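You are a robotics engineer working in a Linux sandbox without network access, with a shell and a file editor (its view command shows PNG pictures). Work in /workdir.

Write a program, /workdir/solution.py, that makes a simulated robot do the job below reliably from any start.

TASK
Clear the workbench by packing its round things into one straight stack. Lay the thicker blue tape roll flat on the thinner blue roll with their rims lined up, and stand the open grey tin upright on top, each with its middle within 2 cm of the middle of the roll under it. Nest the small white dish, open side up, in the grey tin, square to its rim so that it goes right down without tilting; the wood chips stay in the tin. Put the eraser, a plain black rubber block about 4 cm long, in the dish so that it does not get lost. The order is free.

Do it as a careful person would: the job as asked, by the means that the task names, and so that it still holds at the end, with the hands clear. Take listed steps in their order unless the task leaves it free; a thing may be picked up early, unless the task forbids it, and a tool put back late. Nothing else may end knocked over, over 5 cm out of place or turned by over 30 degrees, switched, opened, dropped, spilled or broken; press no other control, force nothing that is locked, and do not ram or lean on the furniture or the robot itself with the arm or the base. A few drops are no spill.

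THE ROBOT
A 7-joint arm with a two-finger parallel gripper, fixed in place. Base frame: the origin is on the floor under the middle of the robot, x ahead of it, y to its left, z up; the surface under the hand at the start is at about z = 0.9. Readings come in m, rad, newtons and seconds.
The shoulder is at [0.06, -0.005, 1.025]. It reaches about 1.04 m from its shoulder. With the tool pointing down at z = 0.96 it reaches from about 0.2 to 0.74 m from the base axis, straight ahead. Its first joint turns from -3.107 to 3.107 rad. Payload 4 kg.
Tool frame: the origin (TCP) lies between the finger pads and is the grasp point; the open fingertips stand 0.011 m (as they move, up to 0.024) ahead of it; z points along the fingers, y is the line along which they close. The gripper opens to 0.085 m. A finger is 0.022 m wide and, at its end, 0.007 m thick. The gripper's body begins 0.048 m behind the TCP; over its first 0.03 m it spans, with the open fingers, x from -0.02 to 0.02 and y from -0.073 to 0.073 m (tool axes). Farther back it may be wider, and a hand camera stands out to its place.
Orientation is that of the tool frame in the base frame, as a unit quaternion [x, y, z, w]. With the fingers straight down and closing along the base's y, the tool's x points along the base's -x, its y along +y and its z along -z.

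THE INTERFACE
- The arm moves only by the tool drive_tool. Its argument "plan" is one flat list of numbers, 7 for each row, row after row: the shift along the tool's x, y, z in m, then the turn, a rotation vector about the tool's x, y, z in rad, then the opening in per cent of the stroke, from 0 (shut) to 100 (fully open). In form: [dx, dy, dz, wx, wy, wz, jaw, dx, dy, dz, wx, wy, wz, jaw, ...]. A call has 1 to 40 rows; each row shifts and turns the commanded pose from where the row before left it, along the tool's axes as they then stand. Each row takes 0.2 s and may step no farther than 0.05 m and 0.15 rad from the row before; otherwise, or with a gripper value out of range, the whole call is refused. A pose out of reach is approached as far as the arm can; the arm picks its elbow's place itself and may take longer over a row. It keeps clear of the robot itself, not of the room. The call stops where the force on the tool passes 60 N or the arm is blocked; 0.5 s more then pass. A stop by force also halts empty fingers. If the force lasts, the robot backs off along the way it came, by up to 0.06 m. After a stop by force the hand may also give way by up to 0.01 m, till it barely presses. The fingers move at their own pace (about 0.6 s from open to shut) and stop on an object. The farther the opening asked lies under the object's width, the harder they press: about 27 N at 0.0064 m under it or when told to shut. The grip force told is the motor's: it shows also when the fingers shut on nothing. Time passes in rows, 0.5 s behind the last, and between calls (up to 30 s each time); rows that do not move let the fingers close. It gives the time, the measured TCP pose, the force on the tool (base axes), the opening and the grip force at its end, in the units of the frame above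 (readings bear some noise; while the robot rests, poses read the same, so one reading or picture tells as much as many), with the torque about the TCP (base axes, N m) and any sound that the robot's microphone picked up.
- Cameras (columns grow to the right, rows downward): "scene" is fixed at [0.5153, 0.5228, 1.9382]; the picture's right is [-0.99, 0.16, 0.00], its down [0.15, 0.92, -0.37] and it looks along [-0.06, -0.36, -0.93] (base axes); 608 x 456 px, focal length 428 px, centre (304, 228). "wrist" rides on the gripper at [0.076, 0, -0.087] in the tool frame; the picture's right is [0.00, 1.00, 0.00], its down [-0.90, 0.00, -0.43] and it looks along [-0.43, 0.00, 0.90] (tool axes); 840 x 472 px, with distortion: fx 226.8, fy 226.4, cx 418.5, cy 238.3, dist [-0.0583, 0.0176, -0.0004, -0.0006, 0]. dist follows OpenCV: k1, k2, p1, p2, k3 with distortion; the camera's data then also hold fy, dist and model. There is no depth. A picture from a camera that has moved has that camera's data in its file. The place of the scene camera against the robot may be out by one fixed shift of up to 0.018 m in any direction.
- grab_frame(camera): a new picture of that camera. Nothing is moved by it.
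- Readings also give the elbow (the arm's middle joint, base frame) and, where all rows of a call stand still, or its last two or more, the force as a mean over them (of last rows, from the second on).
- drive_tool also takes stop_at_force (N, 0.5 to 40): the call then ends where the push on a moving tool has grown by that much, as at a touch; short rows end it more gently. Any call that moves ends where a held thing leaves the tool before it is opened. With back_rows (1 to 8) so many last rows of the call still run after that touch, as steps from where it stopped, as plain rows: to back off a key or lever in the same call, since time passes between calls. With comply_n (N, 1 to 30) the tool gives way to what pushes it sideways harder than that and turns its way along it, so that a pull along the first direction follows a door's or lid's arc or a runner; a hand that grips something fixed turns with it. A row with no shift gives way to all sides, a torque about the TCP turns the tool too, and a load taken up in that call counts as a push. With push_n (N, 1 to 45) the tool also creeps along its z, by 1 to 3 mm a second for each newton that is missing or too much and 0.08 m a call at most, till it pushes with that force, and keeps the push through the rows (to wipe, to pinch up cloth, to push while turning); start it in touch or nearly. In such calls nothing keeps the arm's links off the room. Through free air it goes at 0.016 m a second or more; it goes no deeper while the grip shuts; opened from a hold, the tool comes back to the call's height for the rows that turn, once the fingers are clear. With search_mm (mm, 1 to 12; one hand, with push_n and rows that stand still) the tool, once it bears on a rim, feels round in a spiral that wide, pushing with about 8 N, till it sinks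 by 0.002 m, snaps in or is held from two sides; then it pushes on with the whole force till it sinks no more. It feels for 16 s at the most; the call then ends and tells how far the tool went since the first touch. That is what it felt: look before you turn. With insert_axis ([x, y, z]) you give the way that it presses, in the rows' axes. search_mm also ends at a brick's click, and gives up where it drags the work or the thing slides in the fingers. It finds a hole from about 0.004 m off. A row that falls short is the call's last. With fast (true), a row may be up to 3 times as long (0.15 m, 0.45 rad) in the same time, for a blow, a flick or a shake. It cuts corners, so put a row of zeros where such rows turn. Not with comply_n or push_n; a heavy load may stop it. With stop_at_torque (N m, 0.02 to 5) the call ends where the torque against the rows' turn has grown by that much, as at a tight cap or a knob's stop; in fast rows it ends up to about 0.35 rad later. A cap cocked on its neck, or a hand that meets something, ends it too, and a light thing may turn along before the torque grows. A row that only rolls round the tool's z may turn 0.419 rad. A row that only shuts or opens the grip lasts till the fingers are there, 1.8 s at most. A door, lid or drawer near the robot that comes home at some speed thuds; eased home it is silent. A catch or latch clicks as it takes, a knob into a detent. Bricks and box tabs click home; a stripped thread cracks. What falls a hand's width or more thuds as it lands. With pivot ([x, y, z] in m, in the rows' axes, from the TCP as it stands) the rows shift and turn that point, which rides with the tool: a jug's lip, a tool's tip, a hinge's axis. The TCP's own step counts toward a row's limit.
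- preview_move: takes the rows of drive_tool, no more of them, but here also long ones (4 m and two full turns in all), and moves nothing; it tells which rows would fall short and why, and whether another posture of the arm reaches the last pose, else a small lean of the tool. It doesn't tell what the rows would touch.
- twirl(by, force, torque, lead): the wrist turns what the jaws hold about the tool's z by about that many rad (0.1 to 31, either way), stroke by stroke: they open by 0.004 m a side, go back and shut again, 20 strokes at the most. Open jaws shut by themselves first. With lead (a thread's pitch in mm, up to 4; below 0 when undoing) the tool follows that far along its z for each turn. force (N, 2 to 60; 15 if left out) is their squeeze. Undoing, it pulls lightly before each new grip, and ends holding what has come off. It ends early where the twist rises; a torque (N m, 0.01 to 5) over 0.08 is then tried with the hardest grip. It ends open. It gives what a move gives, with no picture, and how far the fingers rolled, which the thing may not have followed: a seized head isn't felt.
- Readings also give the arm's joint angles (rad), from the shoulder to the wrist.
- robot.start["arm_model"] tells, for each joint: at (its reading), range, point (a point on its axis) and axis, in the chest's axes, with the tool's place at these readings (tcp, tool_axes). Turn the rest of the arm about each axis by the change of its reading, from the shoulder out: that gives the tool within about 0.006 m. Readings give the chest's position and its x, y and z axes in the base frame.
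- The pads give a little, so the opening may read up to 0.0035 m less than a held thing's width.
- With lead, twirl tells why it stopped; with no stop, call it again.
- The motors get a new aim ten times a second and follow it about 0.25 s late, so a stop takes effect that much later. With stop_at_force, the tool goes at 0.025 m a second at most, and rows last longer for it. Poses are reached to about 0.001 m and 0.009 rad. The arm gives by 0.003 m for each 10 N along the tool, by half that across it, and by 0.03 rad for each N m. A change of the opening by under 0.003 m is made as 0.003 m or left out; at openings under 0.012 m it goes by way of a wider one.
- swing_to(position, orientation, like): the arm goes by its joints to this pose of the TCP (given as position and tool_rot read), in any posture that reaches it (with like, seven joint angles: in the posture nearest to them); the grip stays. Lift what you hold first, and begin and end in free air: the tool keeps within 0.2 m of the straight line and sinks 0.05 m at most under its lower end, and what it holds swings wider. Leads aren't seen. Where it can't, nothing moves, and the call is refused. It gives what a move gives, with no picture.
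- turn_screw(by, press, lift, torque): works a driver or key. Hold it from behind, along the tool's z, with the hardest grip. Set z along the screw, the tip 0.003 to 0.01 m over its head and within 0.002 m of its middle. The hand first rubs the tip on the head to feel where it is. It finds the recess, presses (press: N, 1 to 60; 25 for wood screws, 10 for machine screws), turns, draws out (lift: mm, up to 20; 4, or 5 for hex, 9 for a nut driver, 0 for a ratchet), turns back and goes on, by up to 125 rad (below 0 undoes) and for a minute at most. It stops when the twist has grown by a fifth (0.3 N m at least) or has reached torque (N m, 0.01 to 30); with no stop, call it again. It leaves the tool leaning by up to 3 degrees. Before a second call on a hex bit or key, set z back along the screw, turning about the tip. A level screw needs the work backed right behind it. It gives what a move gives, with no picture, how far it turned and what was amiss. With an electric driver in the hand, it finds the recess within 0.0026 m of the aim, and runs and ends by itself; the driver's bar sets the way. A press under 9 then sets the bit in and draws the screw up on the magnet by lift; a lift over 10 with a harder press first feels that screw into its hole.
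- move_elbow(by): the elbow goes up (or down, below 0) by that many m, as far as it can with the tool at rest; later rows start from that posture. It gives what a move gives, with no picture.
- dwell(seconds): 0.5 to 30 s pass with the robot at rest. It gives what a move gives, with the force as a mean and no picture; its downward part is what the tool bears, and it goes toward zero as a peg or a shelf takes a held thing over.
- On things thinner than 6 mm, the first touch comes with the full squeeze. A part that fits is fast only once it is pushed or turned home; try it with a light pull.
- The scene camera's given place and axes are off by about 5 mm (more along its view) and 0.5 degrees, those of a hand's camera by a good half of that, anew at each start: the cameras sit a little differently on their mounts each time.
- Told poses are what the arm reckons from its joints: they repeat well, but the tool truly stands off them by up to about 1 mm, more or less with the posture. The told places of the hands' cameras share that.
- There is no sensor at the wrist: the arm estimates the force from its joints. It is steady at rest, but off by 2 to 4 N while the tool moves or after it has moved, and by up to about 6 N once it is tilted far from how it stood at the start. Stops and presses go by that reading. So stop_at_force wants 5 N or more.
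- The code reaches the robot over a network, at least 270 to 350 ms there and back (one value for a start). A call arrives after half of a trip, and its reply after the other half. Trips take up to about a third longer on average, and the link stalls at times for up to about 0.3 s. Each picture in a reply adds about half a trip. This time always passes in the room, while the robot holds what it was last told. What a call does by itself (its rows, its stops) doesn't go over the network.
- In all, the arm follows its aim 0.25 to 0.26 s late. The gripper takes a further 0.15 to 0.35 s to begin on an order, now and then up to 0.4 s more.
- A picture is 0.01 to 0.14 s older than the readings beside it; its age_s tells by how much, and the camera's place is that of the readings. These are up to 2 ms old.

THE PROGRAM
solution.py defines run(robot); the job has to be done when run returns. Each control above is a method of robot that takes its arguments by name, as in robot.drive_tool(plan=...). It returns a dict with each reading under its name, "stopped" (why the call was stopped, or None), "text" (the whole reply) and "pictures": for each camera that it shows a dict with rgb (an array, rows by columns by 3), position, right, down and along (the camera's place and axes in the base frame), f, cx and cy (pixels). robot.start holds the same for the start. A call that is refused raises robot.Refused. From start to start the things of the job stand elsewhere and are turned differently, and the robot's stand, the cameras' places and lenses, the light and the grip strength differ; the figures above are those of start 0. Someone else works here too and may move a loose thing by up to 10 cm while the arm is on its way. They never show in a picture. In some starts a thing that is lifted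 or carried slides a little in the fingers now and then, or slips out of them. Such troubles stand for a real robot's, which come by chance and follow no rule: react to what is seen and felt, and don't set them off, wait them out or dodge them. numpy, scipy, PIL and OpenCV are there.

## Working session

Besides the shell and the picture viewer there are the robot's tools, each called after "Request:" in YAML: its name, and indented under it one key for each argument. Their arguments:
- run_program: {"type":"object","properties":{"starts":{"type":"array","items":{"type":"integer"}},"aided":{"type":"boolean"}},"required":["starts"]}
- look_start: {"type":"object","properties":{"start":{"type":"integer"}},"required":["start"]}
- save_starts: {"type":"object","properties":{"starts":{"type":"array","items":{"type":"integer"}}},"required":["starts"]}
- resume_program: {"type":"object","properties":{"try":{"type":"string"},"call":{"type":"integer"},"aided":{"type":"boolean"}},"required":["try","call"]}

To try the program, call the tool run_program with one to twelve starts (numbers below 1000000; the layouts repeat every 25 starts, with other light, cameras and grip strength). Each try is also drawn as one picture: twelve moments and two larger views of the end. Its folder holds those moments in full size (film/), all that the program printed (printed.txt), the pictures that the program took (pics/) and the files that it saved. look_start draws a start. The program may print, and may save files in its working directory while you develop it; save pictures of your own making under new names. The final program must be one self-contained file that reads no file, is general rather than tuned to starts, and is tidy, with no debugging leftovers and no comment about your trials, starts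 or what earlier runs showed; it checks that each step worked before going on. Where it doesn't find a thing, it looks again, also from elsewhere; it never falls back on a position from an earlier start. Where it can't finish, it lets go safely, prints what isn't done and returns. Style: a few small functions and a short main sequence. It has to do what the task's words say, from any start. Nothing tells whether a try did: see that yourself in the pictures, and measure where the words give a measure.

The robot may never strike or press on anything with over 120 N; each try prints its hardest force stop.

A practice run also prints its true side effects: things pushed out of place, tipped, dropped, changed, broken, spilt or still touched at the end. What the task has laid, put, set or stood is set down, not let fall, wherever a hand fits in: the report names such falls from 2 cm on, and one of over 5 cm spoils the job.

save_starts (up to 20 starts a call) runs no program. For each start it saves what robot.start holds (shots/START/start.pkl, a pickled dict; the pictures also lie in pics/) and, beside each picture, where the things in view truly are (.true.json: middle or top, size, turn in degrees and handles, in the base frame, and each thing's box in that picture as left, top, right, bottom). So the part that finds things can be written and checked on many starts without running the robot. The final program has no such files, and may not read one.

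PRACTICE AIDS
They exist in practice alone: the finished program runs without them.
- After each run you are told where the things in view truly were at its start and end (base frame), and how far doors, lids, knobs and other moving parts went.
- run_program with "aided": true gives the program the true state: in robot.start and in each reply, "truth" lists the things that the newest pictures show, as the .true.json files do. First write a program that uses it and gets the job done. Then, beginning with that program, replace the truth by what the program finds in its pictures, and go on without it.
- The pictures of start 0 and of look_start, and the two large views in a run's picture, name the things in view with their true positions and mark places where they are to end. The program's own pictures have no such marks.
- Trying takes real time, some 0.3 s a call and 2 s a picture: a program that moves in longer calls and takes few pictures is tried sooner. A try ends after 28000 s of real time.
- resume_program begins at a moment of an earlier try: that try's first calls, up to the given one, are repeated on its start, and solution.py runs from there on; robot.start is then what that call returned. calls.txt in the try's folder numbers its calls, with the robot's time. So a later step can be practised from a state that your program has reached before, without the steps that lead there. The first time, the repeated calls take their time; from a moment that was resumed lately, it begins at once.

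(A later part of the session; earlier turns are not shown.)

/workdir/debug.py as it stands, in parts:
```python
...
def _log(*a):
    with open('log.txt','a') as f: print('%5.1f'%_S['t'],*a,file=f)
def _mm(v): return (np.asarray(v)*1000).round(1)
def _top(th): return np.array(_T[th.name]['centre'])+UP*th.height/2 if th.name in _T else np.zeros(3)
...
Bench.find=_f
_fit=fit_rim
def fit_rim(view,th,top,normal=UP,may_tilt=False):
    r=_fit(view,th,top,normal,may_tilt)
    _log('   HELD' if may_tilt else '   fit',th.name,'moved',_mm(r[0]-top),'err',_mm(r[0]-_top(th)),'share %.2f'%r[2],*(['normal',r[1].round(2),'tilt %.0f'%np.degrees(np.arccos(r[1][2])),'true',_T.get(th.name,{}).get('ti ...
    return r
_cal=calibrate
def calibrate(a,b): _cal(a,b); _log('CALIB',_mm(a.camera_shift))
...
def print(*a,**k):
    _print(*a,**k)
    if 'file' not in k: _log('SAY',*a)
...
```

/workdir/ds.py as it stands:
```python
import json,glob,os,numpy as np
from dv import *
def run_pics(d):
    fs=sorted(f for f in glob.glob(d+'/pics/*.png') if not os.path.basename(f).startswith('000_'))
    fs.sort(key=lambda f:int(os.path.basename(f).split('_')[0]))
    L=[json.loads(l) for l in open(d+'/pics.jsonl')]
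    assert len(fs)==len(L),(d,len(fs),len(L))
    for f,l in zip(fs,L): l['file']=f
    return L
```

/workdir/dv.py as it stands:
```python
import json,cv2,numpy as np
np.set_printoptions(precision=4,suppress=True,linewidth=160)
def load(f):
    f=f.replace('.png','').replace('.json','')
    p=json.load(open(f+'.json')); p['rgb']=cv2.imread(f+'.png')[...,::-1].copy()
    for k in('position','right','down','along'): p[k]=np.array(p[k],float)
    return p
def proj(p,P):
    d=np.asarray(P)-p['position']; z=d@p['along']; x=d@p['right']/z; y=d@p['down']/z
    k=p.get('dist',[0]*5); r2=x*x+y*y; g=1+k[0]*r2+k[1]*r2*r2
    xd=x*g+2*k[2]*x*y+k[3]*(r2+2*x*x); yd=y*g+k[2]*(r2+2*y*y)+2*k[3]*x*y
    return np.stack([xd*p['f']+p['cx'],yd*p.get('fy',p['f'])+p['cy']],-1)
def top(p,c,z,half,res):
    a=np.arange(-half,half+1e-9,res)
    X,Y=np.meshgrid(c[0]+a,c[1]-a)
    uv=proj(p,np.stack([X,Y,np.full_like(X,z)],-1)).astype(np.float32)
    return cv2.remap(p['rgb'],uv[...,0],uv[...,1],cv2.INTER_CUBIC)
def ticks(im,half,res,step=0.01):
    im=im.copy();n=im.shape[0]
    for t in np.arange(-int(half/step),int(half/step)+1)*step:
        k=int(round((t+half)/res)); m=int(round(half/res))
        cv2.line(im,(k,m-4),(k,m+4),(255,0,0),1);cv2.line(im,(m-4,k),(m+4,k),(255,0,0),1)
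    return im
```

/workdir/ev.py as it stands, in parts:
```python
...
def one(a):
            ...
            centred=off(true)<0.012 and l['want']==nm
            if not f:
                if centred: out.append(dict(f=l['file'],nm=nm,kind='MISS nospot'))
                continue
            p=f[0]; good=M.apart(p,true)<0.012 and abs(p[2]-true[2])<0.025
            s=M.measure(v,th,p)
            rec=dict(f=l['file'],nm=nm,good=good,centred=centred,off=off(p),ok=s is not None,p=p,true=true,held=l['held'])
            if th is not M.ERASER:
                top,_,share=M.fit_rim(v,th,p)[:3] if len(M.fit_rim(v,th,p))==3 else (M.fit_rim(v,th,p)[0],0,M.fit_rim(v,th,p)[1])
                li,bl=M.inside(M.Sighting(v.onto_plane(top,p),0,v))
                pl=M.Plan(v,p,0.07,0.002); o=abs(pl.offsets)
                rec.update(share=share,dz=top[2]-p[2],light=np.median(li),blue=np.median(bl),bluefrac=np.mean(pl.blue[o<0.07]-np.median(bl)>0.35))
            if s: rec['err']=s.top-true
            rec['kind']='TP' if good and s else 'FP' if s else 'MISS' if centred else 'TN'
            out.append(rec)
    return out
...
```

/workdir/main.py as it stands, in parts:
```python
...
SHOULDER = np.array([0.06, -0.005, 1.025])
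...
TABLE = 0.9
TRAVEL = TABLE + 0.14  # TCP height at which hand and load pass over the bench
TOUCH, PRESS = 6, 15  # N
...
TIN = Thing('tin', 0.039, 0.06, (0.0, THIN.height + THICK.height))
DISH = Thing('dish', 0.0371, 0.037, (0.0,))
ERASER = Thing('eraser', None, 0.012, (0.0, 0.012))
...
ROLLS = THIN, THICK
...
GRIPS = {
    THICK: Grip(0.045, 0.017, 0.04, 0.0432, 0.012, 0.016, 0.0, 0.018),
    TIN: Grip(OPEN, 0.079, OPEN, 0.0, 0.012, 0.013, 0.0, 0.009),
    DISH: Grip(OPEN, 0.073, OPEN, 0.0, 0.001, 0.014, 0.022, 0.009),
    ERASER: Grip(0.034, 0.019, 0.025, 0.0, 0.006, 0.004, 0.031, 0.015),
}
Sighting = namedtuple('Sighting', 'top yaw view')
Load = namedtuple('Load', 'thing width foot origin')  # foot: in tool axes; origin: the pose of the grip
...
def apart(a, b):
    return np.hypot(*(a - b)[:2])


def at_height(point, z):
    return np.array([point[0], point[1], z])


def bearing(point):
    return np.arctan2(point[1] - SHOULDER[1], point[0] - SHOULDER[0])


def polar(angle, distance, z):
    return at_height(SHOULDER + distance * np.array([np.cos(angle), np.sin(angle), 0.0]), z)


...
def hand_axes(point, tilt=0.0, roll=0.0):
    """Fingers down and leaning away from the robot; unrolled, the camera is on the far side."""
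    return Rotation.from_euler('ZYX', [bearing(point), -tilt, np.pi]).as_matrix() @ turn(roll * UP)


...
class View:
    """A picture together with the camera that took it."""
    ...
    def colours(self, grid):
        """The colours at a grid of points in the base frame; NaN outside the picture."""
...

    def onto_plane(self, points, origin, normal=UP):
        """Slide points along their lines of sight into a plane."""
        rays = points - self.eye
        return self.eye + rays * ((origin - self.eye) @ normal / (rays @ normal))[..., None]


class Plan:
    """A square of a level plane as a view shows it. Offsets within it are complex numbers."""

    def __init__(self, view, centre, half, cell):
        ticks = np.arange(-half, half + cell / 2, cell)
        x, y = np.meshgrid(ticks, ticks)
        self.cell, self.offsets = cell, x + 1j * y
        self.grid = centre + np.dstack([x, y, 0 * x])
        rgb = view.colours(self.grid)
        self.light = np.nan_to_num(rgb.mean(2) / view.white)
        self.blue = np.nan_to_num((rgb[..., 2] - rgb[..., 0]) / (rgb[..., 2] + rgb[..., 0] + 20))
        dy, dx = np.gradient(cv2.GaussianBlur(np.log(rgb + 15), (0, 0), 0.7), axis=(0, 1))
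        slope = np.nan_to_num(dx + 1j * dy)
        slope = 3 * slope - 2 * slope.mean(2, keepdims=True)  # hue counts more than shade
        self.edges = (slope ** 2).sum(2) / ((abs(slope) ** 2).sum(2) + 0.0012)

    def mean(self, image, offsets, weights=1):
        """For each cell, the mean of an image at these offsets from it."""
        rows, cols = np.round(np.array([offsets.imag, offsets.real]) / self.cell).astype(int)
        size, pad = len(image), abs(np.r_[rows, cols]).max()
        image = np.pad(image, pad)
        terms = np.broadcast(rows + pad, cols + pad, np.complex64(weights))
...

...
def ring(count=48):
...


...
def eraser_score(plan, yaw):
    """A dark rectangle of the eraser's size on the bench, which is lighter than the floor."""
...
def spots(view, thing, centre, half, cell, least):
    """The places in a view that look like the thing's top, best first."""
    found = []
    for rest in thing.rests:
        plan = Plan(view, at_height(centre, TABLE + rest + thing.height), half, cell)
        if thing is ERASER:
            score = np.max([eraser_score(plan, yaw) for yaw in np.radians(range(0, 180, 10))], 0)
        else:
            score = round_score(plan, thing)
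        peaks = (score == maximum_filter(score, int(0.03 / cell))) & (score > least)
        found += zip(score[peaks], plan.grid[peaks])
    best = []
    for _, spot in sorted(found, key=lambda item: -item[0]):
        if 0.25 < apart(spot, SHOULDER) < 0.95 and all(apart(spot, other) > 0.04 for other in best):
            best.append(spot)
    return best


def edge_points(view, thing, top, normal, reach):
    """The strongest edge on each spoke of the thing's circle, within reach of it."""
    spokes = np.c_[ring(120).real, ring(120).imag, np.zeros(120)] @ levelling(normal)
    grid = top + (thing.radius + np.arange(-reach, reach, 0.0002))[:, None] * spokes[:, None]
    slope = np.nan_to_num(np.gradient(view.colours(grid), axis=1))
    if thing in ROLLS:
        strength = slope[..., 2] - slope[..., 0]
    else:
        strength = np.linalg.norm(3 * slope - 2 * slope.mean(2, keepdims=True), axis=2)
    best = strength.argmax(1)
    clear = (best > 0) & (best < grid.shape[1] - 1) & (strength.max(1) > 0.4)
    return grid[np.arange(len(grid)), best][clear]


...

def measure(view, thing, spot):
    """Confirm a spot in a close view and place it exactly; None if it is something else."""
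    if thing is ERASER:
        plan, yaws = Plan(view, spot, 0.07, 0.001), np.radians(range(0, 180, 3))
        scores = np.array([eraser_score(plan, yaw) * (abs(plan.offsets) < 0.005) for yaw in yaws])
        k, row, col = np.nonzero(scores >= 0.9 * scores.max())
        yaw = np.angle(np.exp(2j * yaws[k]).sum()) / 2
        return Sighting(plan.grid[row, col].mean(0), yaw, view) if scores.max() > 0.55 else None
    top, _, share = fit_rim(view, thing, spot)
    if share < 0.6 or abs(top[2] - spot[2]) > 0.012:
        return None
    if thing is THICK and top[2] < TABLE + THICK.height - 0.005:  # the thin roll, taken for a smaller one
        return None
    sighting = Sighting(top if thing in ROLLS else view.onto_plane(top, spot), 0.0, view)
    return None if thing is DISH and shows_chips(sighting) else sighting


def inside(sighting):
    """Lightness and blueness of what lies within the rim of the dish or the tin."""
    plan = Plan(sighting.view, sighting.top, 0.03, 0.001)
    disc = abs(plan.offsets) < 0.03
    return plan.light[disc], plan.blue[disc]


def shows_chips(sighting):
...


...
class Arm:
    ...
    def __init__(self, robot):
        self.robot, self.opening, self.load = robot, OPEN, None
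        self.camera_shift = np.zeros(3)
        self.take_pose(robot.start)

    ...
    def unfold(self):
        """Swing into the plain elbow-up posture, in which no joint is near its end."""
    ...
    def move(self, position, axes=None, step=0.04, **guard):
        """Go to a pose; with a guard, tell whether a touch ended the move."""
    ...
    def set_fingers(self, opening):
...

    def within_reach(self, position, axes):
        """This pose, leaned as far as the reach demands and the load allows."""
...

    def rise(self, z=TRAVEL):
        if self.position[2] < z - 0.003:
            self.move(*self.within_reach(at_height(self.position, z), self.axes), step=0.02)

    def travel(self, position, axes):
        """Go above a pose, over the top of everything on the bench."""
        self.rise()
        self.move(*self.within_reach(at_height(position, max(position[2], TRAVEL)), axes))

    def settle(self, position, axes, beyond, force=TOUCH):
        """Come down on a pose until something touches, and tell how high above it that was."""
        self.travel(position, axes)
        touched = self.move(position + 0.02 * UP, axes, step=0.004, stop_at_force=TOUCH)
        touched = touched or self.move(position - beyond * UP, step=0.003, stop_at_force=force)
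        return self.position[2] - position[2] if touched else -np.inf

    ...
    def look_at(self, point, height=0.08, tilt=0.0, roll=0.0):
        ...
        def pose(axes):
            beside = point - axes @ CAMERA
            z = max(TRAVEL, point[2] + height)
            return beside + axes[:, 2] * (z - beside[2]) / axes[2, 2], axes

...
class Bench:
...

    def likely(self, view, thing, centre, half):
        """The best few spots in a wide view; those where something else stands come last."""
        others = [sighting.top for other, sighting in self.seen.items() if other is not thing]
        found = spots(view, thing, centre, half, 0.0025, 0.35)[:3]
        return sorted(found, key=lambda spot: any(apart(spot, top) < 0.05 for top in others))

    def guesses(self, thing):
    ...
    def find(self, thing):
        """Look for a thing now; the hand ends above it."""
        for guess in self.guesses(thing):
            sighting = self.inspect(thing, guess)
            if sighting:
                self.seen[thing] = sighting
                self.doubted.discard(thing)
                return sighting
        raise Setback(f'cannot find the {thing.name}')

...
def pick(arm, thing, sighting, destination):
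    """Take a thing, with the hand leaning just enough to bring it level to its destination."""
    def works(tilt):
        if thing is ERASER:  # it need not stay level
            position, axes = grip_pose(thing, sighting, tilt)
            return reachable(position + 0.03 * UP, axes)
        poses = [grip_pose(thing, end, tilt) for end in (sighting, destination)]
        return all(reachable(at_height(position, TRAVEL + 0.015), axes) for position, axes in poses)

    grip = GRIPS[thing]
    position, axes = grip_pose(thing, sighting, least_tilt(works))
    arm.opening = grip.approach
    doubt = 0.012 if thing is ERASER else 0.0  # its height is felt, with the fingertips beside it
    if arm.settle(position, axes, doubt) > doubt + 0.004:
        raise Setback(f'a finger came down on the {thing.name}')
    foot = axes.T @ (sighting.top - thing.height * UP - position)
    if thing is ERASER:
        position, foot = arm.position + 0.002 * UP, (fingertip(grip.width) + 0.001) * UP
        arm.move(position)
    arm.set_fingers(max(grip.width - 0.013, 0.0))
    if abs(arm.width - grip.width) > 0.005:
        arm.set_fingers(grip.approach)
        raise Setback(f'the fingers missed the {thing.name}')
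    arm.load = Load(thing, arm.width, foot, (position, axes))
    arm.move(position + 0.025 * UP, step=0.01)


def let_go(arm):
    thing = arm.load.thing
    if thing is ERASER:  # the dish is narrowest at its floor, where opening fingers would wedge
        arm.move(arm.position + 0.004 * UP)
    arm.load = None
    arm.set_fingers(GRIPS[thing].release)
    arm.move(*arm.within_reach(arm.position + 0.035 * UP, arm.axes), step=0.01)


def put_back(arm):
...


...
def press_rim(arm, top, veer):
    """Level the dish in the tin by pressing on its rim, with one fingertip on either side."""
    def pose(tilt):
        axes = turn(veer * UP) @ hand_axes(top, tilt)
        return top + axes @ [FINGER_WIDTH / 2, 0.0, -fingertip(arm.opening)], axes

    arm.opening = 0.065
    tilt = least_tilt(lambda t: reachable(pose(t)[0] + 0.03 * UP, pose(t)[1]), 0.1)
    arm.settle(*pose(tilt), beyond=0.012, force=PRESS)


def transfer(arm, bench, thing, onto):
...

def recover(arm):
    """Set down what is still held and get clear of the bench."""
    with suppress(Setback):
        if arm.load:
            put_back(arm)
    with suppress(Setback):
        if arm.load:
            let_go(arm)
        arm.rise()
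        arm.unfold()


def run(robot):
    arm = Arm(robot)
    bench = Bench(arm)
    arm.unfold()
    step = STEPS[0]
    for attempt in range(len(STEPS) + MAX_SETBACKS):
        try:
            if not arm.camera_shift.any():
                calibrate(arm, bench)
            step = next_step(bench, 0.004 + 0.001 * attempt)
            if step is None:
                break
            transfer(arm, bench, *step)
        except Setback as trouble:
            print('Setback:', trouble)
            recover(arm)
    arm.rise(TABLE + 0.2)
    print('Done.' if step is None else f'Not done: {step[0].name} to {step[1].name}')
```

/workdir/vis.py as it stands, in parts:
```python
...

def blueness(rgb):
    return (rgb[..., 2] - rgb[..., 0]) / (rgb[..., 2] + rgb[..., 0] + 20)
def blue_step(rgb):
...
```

```bash
cd /workdir; python3 - <<'E'
import pickle,numpy as np
np.set_printoptions(precision=3,suppress=True,linewidth=160)
R=pickle.load(open('v/ev1.pkl','rb'))
def q(x): return np.percentile(x,[0,5,50,95,100])
for nm in('dish','tin'):
  for kind,sel in(('TP',lambda r:r['kind']=='TP'),('FP',lambda r:r['kind']=='FP'),('MISS',lambda r:r['kind']=='MISS'),('TNbad',lambda r:r['kind']=='TN' and not r['good'] and r['share']>0.5)):
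    X=[r for r in R if r['nm']==nm and 'share' in r and sel(r)]
    if not X: continue
    print(nm,kind,len(X))
    for k in('share','dz','light','blue','bluefrac'): print('   ',k,q([r[k] for r in X]))
for r in R:
    if r['kind']=='FP': print(r['f'][5:],r['p']-r['true'],'%.2f %.2f'%(r['share'],r['light']))
E
```

```text
dish TP 134
    share [0.642 0.95  0.992 1.    1.   ]
    dz [-0.01  -0.002 -0.     0.001  0.001]
    light [0.515 0.532 0.716 0.813 0.854]
    blue [-0.133 -0.05   0.006  0.049  0.092]
    bluefrac [0. 0. 0. 0. 0.]
dish FP 18
    share [0.617 0.617 0.708 1.    1.   ]
    dz [-0.012 -0.011 -0.005  0.01   0.01 ]
    light [0.247 0.25  0.454 0.634 0.657]
    blue [-0.11  -0.092 -0.057  0.049  0.049]
    bluefrac [0.003 0.007 0.302 0.311 0.316]
dish TNbad 117
    share [0.508 0.508 0.567 1.    1.   ]
    dz [-0.036 -0.017  0.007  0.027  0.03 ]
    light [0.247 0.272 0.492 0.733 0.825]
    blue [-0.221 -0.125  0.     0.073  0.102]
    bluefrac [0.    0.    0.005 0.307 0.315]
tin TP 176
    share [0.633 0.706 0.958 1.    1.   ]
    dz [-0.012 -0.01  -0.005  0.005  0.007]
    light [0.429 0.501 0.563 0.754 0.83 ]
    blue [-0.13  -0.048  0.019  0.083  0.123]
    bluefrac [0.    0.    0.    0.05  0.083]
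tin MISS 22
    share [0.575 0.875 0.921 0.967 0.967]
    dz [-0.013 -0.013 -0.012 -0.012  0.002]
    light [0.667 0.668 0.682 0.745 0.751]
    blue [0.018 0.018 0.019 0.042 0.042]
    bluefrac [0.054 0.055 0.057 0.061 0.061]
tin TNbad 47
    share [0.508 0.508 0.533 0.606 0.658]
    dz [-0.012 -0.01   0.006  0.019  0.02 ]
    light [0.104 0.399 0.598 0.703 0.986]
    blue [-0.21  -0.124 -0.072  0.039  0.046]
    bluefrac [0.    0.01  0.215 0.258 0.308]
014_start6/pics/050_wrist.png [0.186 0.287 0.001] 0.65 0.44
014_start6/pics/131_wrist.png [ 0.044  0.486 -0.026] 0.64 0.44
015_start13/pics/063_wrist.png [0.264 0.114 0.001] 0.79 0.45
015_start19/pics/126_wrist.png [ 0.086  0.039 -0.13 ] 0.65 0.51
015_start21/pics/050_wrist.png [0.1   0.147 0.001] 0.71 0.47
015_start22/pics/059_wrist.png [0.212 0.174 0.001] 0.73 0.47
015_start27/pics/023_wrist.png [0.188 0.171 0.001] 1.00 0.61
020_start31/pics/141_wrist.png [ 0.015  0.005 -0.096] 0.62 0.36
020_start32/pics/026_wrist.png [0.105 0.309 0.001] 1.00 0.63
020_start32/pics/028_wrist.png [0.1   0.312 0.001] 1.00 0.66
020_start33/pics/064_wrist.png [0.287 0.21  0.001] 0.72 0.40
020_start37/pics/049_wrist.png [0.114 0.095 0.001] 0.71 0.47
020_start37/pics/064_wrist.png [0.114 0.093 0.001] 0.74 0.46
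020_start38/pics/049_wrist.png [0.264 0.113 0.001] 0.66 0.46
020_start38/pics/064_wrist.png [0.264 0.115 0.001] 0.72 0.45
020_start38/pics/082_wrist.png [0.265 0.114 0.001] 0.68 0.45
020_start38/pics/189_wrist.png [ 0.008  0.008 -0.095] 0.62 0.25
020_start38/pics/681_wrist.png [ 0.007  0.007 -0.095] 0.62 0.25
```

```bash
cd /workdir; python3 - <<'E'
s=open('main.py').read()
def rep(a,b):
    global s
    assert s.count(a)==1,(s.count(a),a)
    s=s.replace(a,b)
def between(a,b,new):
    global s
    i=s.index(a); j=s.index(b,i); s=s[:i]+new+s[j:]
between("    def onto_plane(","class Plan:",'''    def onto_level(self, points, z):
        """Slide points along their lines of sight to a height."""
        rays = points - self.eye
        return self.eye + rays * (z - self.eye[2]) / rays[..., 2:]


def blueness(rgb):
    return np.nan_to_num((rgb[..., 2] - rgb[..., 0]) / (rgb[..., 2] + rgb[..., 0] + 20))


def flat(offsets):
    """Complex offsets as level vectors."""
    return np.dstack([offsets.real, offsets.imag, 0 * offsets.real])


''')
rep('''        x, y = np.meshgrid(ticks, ticks)
        self.cell, self.offsets = cell, x + 1j * y
        self.grid = centre + np.dstack([x, y, 0 * x])
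''','''        self.cell, self.offsets = cell, ticks + 1j * ticks[:, None]
        self.grid = centre + flat(self.offsets)
''')
rep("np.nan_to_num((rgb[..., 2] - rgb[..., 0]) / (rgb[..., 2] + rgb[..., 0] + 20))\n        dy","blueness(rgb)\n        dy")
rep("if 0.25 < apart(spot, SHOULDER) < 0.95 and all(apart(spot, other) > 0.04 for other in best):","ahead = spot[0] > SHOULDER[0] and 0.25 < apart(spot, SHOULDER) < 0.95\n        if ahead and all(apart(spot, other) > 0.04 for other in best):")
between("def edge_points(","def measure(",'''def edge_points(view, thing, top, reach):
    """The strongest edge on each spoke of the thing's circle, within reach of it."""
    grid = top + flat((thing.radius + np.arange(-reach, reach, 0.0002)) * ring(120)[:, None])
    slope = np.nan_to_num(np.gradient(view.colours(grid), axis=1))
    if thing in ROLLS:
        strength = slope[..., 2] - slope[..., 0]
    else:
        strength = np.linalg.norm(3 * slope - 2 * slope.mean(2, keepdims=True), axis=2)
    best = strength.argmax(1)
    clear = (best > 0) & (best < grid.shape[1] - 1) & (strength.max(1) > 0.4)
    return grid[np.arange(len(grid)), best][clear]


def fit_rim(view, thing, top):
    """Fit the thing's circle to a view: its middle, and the share of it that fits."""
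    def misfit(shift):
        middle = top + shift
        return np.linalg.norm(view.onto_level(points, middle[2]) - middle, axis=1) - thing.radius

    shift = np.zeros(3)
    for reach in (0.012 if thing in ROLLS else 0.005, 0.004, 0.002, 0.0012):
        points = edge_points(view, thing, top + shift, reach)
        shift = least_squares(lambda x: np.r_[misfit(x), 0.05 * x], shift, loss='cauchy',
                              f_scale=0.0005, x_scale=0.001).x
    return top + shift, np.sum(abs(misfit(shift)) < 0.0007) / 120


''')
between("def measure(","def inside(",'''def measure_eraser(view, spot):
    plan, yaws = Plan(view, spot, 0.07, 0.001), np.radians(range(0, 180, 3))
    scores = np.array([eraser_score(plan, yaw) * (abs(plan.offsets) < 0.005) for yaw in yaws])
    k, row, col = np.nonzero(scores >= 0.9 * scores.max())
    yaw = np.angle(np.exp(2j * yaws[k]).sum()) / 2
    return Sighting(plan.grid[row, col].mean(0), yaw, view) if scores.max() > 0.55 else None


def measure(view, thing, spot):
    """Confirm a spot in a close view and place it exactly; None if it is something else."""
    if thing is ERASER:
        return measure_eraser(view, spot)
    top, share = fit_rim(view, thing, spot)
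    if thing in ROLLS:  # at a height where it cannot lie, it is the other roll
        sighting = Sighting(top, 0.0, view)
        fits = -0.006 < top[2] - TABLE - thing.height < max(thing.rests) + 0.006
    else:
        sighting = Sighting(view.onto_level(top, spot[2]), 0.0, view)
        fits = abs(top[2] - spot[2]) < 0.018 and (spot[2] > TABLE + 0.1 or not ringed_in_blue(sighting))
    return sighting if share > 0.55 and fits and not (thing is DISH and shows_chips(sighting)) else None


def ringed_in_blue(sighting):
    spokes = sighting.top + flat(np.arange(0.02, 0.08, 0.002) * ring(24)[:, None])
    return np.mean(blueness(sighting.view.colours(spokes)).max(1) > 0.33) > 0.6


''')
rep('''        self.camera_shift = np.zeros(3)
''','''        self.camera_shift, self.clearance = np.zeros(3), TRAVEL
''')
between("    def rise(","    def settle(",'''    def travel(self, position, axes):
        """Go above a pose, over the top of everything on the bench."""
        if self.position[2] < self.clearance - 0.003:
            self.move(*self.within_reach(at_height(self.position, self.clearance), self.axes), step=0.02)
        self.move(*self.within_reach(at_height(position, max(position[2], self.clearance)), axes))

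    def withdraw(self):
        home = polar(bearing(self.position), 0.45, TABLE + 0.3)
        self.travel(home, hand_axes(home))

''')
rep("z = max(TRAVEL, point[2] + height)","z = max(self.clearance, point[2] + height)")
rep('''    arm.load = Load(thing, arm.width, foot, (position, axes))
''','''    arm.load = Load(thing, arm.width, foot, (position, axes))
    if thing is TIN:
        arm.clearance = TRAVEL
''')
rep('''    arm.load = None
    arm.set_fingers(GRIPS[thing].release)
''','''    if thing is TIN:  # on the stack it is the tallest thing on the bench
        arm.clearance = max(TRAVEL, arm.position[2] + 0.07)
    arm.load = None
    arm.set_fingers(GRIPS[thing].release)
''')
rep('''beyond=0.012, force=PRESS)
''','''beyond=0.012, force=PRESS)
    arm.opening = 0.07
''')
between("def recover(","def run(",'''def recover(arm):
    """Set down what is still held and get clear of the bench."""
    with suppress(Setback):
        if arm.load:
            put_back(arm)
    with suppress(Setback):
        if arm.load:
            let_go(arm)
        arm.withdraw()
        arm.unfold()


''')
rep("    arm.rise(TABLE + 0.2)\n","    with suppress(Setback):\n        arm.withdraw()\n")
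open('main.py','w').write(s)
d=open('debug.py').read()
i=d.index("_fit=fit_rim"); j=d.index("_cal=calibrate")
d=d[:i]+'''_fit=fit_rim
def fit_rim(view,th,top):
    r=_fit(view,th,top)
    _log('   fit',th.name,'moved',_mm(r[0]-top),'err',_mm(r[0]-_top(th)),'share %.2f'%r[1])
    return r
'''+d[j:]
open('debug.py','w').write(d)
e=open('ev.py').read()
e=e.replace("top,_,share=M.fit_rim(v,th,p)[:3] if len(M.fit_rim(v,th,p))==3 else (M.fit_rim(v,th,p)[0],0,M.fit_rim(v,th,p)[1])","top,share=M.fit_rim(v,th,p)").replace("v.onto_plane(top,p)","v.onto_level(top,p[2])")
open('ev.py','w').write(e)
E
grep -n "rise(\|onto_plane\|levelling" main.py; time OMP_NUM_THREADS=1 python3 ev.py "tin,dish,thin roll,thick roll,eraser" v/ev1.pkl 'runs/014_*' 'runs/015_*' 'runs/020_*'
```

```text
[(('dish', 'FP'), 14), (('dish', 'TN'), 345), (('dish', 'TP'), 135), (('eraser', 'FP'), 9), (('eraser', 'TN'), 34), (('eraser', 'TP'), 134), (('thick roll', 'FP'), 2), (('thick roll', 'TN'), 70), (('thick roll', 'TP'), 139), (('thin roll', 'TN'), 121), (('thin roll', 'TP'), 54), (('tin', 'FP'), 1), (('tin', 'TN'), 170), (('tin', 'TP'), 207)]
real	2m14.669s
user	3m56.184s
sys	0m0.777s
```

```bash
cd /workdir; cat > evrep.py <<'E'
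import pickle,numpy as np
np.set_printoptions(precision=3,suppress=True,linewidth=160)
R=pickle.load(open('v/ev1.pkl','rb'))
for r in R:
    if r['kind'][:2] in('FP','MI'): print(r['kind'],r['nm'],r['f'][5:].replace('pics/','').replace('_wrist.png',''),*([r['p'],r['p']-r['true'],'off %.3f'%r['off']] if 'p' in r else []),*(['sh %.2f dz %.3f'%(r['share'],r['dz'])] if 'share' in r else []))
for nm in sorted({r['nm'] for r in R}):
    X=[r for r in R if r['nm']==nm and r['kind']=='TP' and r['centred']]
    e=np.array([r['err'] for r in X])*1000
    print(nm,len(X),'mean',e.mean(0),'max',abs(e).max(0),*(['share',np.percentile([r['share'] for r in X],[0,5,50])] if nm!='eraser' else []))
E
python3 evrep.py
```

```text
FP dish 015_start10/159 [0.65  0.197 0.937] [-0.001 -0.003 -0.096] off 0.012 sh 0.57 dz -0.003
FP eraser 015_start19/114 [ 0.749 -0.009  0.912] [ 0.003  0.001 -0.031] off 0.002
FP dish 015_start20/116 [ 0.621 -0.113  0.937] [ 0.001 -0.001 -0.027] off 0.005 sh 0.62 dz 0.017
FP eraser 015_start21/125 [0.9   0.301 0.912] [ 0.234  0.045 -0.138] off 0.083
FP eraser 015_start25/107 [ 0.553 -0.064  0.912] [-0.036  0.008 -0.106] off 0.109
FP dish 015_start25/121 [ 0.666 -0.081  0.937] [ 0.001  0.001 -0.027] off 0.003 sh 0.59 dz 0.017
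FP dish 015_start25/124 [ 0.666 -0.082  0.937] [ 0.001  0.    -0.027] off 0.002 sh 0.69 dz 0.017
FP eraser 020_start28/053 [ 0.734 -0.048  0.912] [ 0.466 -0.675 -0.008] off 0.015
FP eraser 020_start29/126 [ 0.696 -0.101  0.912] [ 0.002 -0.002 -0.027] off 0.002
FP dish 020_start29/143 [0.599 0.187 0.937] [-0.001 -0.003 -0.095] off 0.009 sh 0.57 dz 0.002
FP eraser 020_start30/121 [ 0.674 -0.028  0.912] [ 0.002 -0.001 -0.027] off 0.003
FP eraser 020_start30/130 [ 0.673 -0.026  0.912] [ 0.002 -0.001 -0.027] off 0.003
FP eraser 020_start31/124 [ 0.714 -0.16   0.912] [ 0.003 -0.    -0.027] off 0.002
FP dish 020_start31/141 [0.776 0.344 0.937] [ 0.015  0.005 -0.096] off 0.017 sh 0.62 dz -0.004
FP thick roll 020_start33/064 [0.792 0.207 0.948] [-0.002  0.012 -0.025] off 0.037 sh 0.85 dz 0.026
FP tin 020_start34/027 [0.669 0.302 0.96 ] [-0.125  0.175 -0.   ] off 0.008 sh 0.57 dz 0.004
FP dish 020_start34/146 [0.685 0.298 0.937] [ 0.004 -0.001 -0.1  ] off 0.007 sh 0.56 dz 0.006
FP thick roll 020_start35/120 [0.654 0.183 0.996] [ 0.007 -0.022  0.023] off 0.118 sh 1.00 dz -0.022
FP dish 020_start37/172 [0.84  0.268 0.937] [ 0.018  0.008 -0.095] off 0.011 sh 0.61 dz 0.017
FP eraser 020_start37/203 [0.334 0.621 0.924] [-0.486  0.36  -0.087] off 0.076
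FP dish 020_start37/236 [0.826 0.274 0.937] [ 0.004  0.014 -0.095] off 0.062 sh 0.57 dz 0.002
FP dish 020_start37/486 [0.843 0.264 0.937] [ 0.017  0.005 -0.095] off 0.012 sh 0.57 dz -0.002
FP dish 020_start38/189 [0.838 0.184 0.937] [ 0.008  0.008 -0.095] off 0.026 sh 0.62 dz -0.008
FP dish 020_start38/565 [0.838 0.181 0.937] [ 0.008  0.005 -0.095] off 0.025 sh 0.58 dz -0.007
FP dish 020_start38/681 [0.837 0.183 0.937] [ 0.007  0.007 -0.095] off 0.026 sh 0.62 dz -0.005
FP dish 020_start38/687 [0.848 0.182 0.937] [ 0.018  0.006 -0.095] off 0.016 sh 0.56 dz -0.010
dish 101 mean [0.072 0.331 0.5  ] max [1.39 1.51 0.5 ] share [0.933 0.958 0.992]
eraser 22 mean [-0.662  0.617 -0.364] max [2.099 1.308 8.   ]
thick roll 106 mean [0.    0.257 0.627] max [1.392 1.376 2.551] share [0.958 0.985 1.   ]
thin roll 47 mean [ 0.331  0.591 -0.149] max [1.668 1.944 2.292] share [0.883 0.936 0.992]
tin 177 mean [-0.112  0.406 -0.   ] max [5.015 2.111 0.   ] share [0.575 0.707 0.958]
```

```bash
cd /workdir; python3 - <<'E'
import pickle,numpy as np,cv2,glob
from ds import *
import main as M
R=pickle.load(open('v/ev1.pkl','rb'))
sc={'TP':[],'FP':[]}; ims=[]
for r in R:
    if r['nm']=='eraser' and r['kind'] in sc and (r['centred'] or r['kind']=='FP'):
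        v=M.View(load(r['f']),np.zeros(3))
        plan=M.Plan(v,r['p'],0.07,0.001)
        s=max((M.eraser_score(plan,y)*(abs(plan.offsets)<0.006)).max() for y in np.radians(range(0,180,3)))
        sc[r['kind']].append(round(float(s),2))
    if r['kind']=='FP' and any(k in r['f'] for k in('34/pics/027','28/pics/053','37/pics/203','21/pics/125')):
        p=load(r['f']); u=proj(p,r['p']).astype(int); im=cv2.copyMakeBorder(cv2.imread(r['f']),150,150,150,150,0); ims.append(im[u[1]:u[1]+300,u[0]:u[0]+300])
print(sorted(sc['TP']),sc['FP'])
cv2.imwrite('v/a.png',np.hstack(ims))
b=[]
for r in R:
    if r['nm'][-4:]=='roll' and r['kind']=='TP' and r['centred']:
        v=M.View(load(r['f']),np.zeros(3)); sp=r['true']+M.flat(np.arange(0.02,0.08,0.002)*M.ring(24)[:,None])
        b.append((round(float(np.percentile(M.blueness(v.colours(sp)).max(1),20)),2),r['f'][5:16]))
print(sorted(b)[:12],sorted(b)[len(b)//2])
print(sorted((round(r['share'],2),r['f'][5:25]) for r in R if r['nm']=='tin' and r['kind']=='TP' and r['centred'])[:10])
E
```

```text
[0.71, 0.71, 0.72, 0.74, 0.77, 0.77, 0.78, 0.79, 0.79, 0.8, 0.8, 0.8, 0.81, 0.83, 0.84, 0.85, 0.87, 0.87, 0.87, 0.89, 0.89, 0.89] [0.56, 0.56, 0.6, 0.67, 0.54, 0.67, 0.65, 0.54, 0.62]
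[(0.2, '020_start28'), (0.2, '020_start28'), (0.29, '014_start3/'), (0.29, '015_start26'), (0.3, '014_start3/'), (0.3, '015_start16'), (0.31, '015_start16'), (0.31, '015_start26'), (0.31, '020_start29'), (0.31, '020_start34'), (0.32, '015_start10'), (0.32, '015_start10')] (0.53, '015_start19')
[(np.float64(0.57), '020_start37/pics/172'), (np.float64(0.63), '020_start37/pics/416'), (np.float64(0.63), '020_start38/pics/139'), (np.float64(0.67), '015_start17/pics/098'), (np.float64(0.67), '015_start21/pics/099'), (np.float64(0.68), '015_start13/pics/112'), (np.float64(0.69), '015_start19/pics/099'), (np.float64(0.7), '015_start25/pics/093'), (np.float64(0.7), '020_start37/pics/113'), (np.float64(0.71), '015_start25/pics/048')]
```

View /workdir/v/a.png

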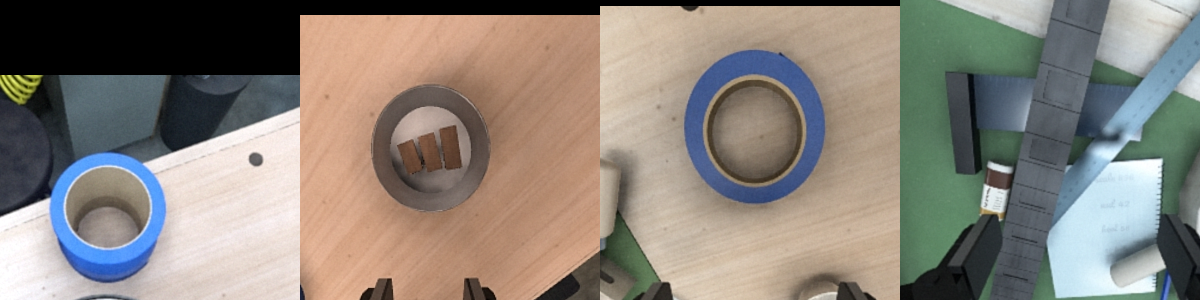

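```bash
cd /workdir; python3 - <<'E'
s=open('main.py').read()
def rep(a,b):
    global s
    assert s.count(a)==1,(s.count(a),a)
    s=s.replace(a,b)
rep('''    return np.mean(blueness(sighting.view.colours(spokes)).max(1) > 0.33) > 0.6
''','''    bluest = blueness(sighting.view.colours(spokes)).max(1)
    return np.mean(bluest > np.median(inside(sighting)[1]) + 0.25) > 0.6
''')
rep('''        others = [sighting.top for other, sighting in self.seen.items() if other is not thing]
        found = spots(view, thing, centre, half, 0.0025, 0.35)[:3]
        return sorted(found, key=lambda spot: any(apart(spot, top) < 0.05 for top in others))
''','''        found = spots(view, thing, centre, half, 0.0025, 0.35)[:4]
        return sorted(found, key=lambda spot: self.taken(spot, thing))
''')
rep('''    def likely(self''','''    def taken(self, spot, thing):
        return any(apart(spot, seen.top) < 0.04 for other, seen in self.seen.items() if other is not thing)

    def likely(self''')
rep('''            if sighting:
                self.seen''','''            if sighting and not (thing is ERASER and self.taken(sighting.top, thing)):
                self.seen''')
rep("if scores.max() > 0.55 else None","if scores.max() > 0.6 else None")
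open('main.py','w').write(s)
E
cat main.py debug.py > solution.py; OMP_NUM_THREADS=1 python3 ev.py "tin,dish" v/ev1.pkl 'runs/014_*' 'runs/015_*' 'runs/020_*'; python3 evrep.py | grep -v "\-0.09\|-0.1  \|-0.027"
```

```text
[(('dish', 'FP'), 14), (('dish', 'TN'), 345), (('dish', 'TP'), 135), (('tin', 'TN'), 171), (('tin', 'TP'), 207)]
dish 101 mean [0.072 0.331 0.5  ] max [1.39 1.51 0.5 ] share [0.933 0.958 0.992]
tin 177 mean [-0.112  0.406 -0.   ] max [5.015 2.111 0.   ] share [0.575 0.707 0.958]
```

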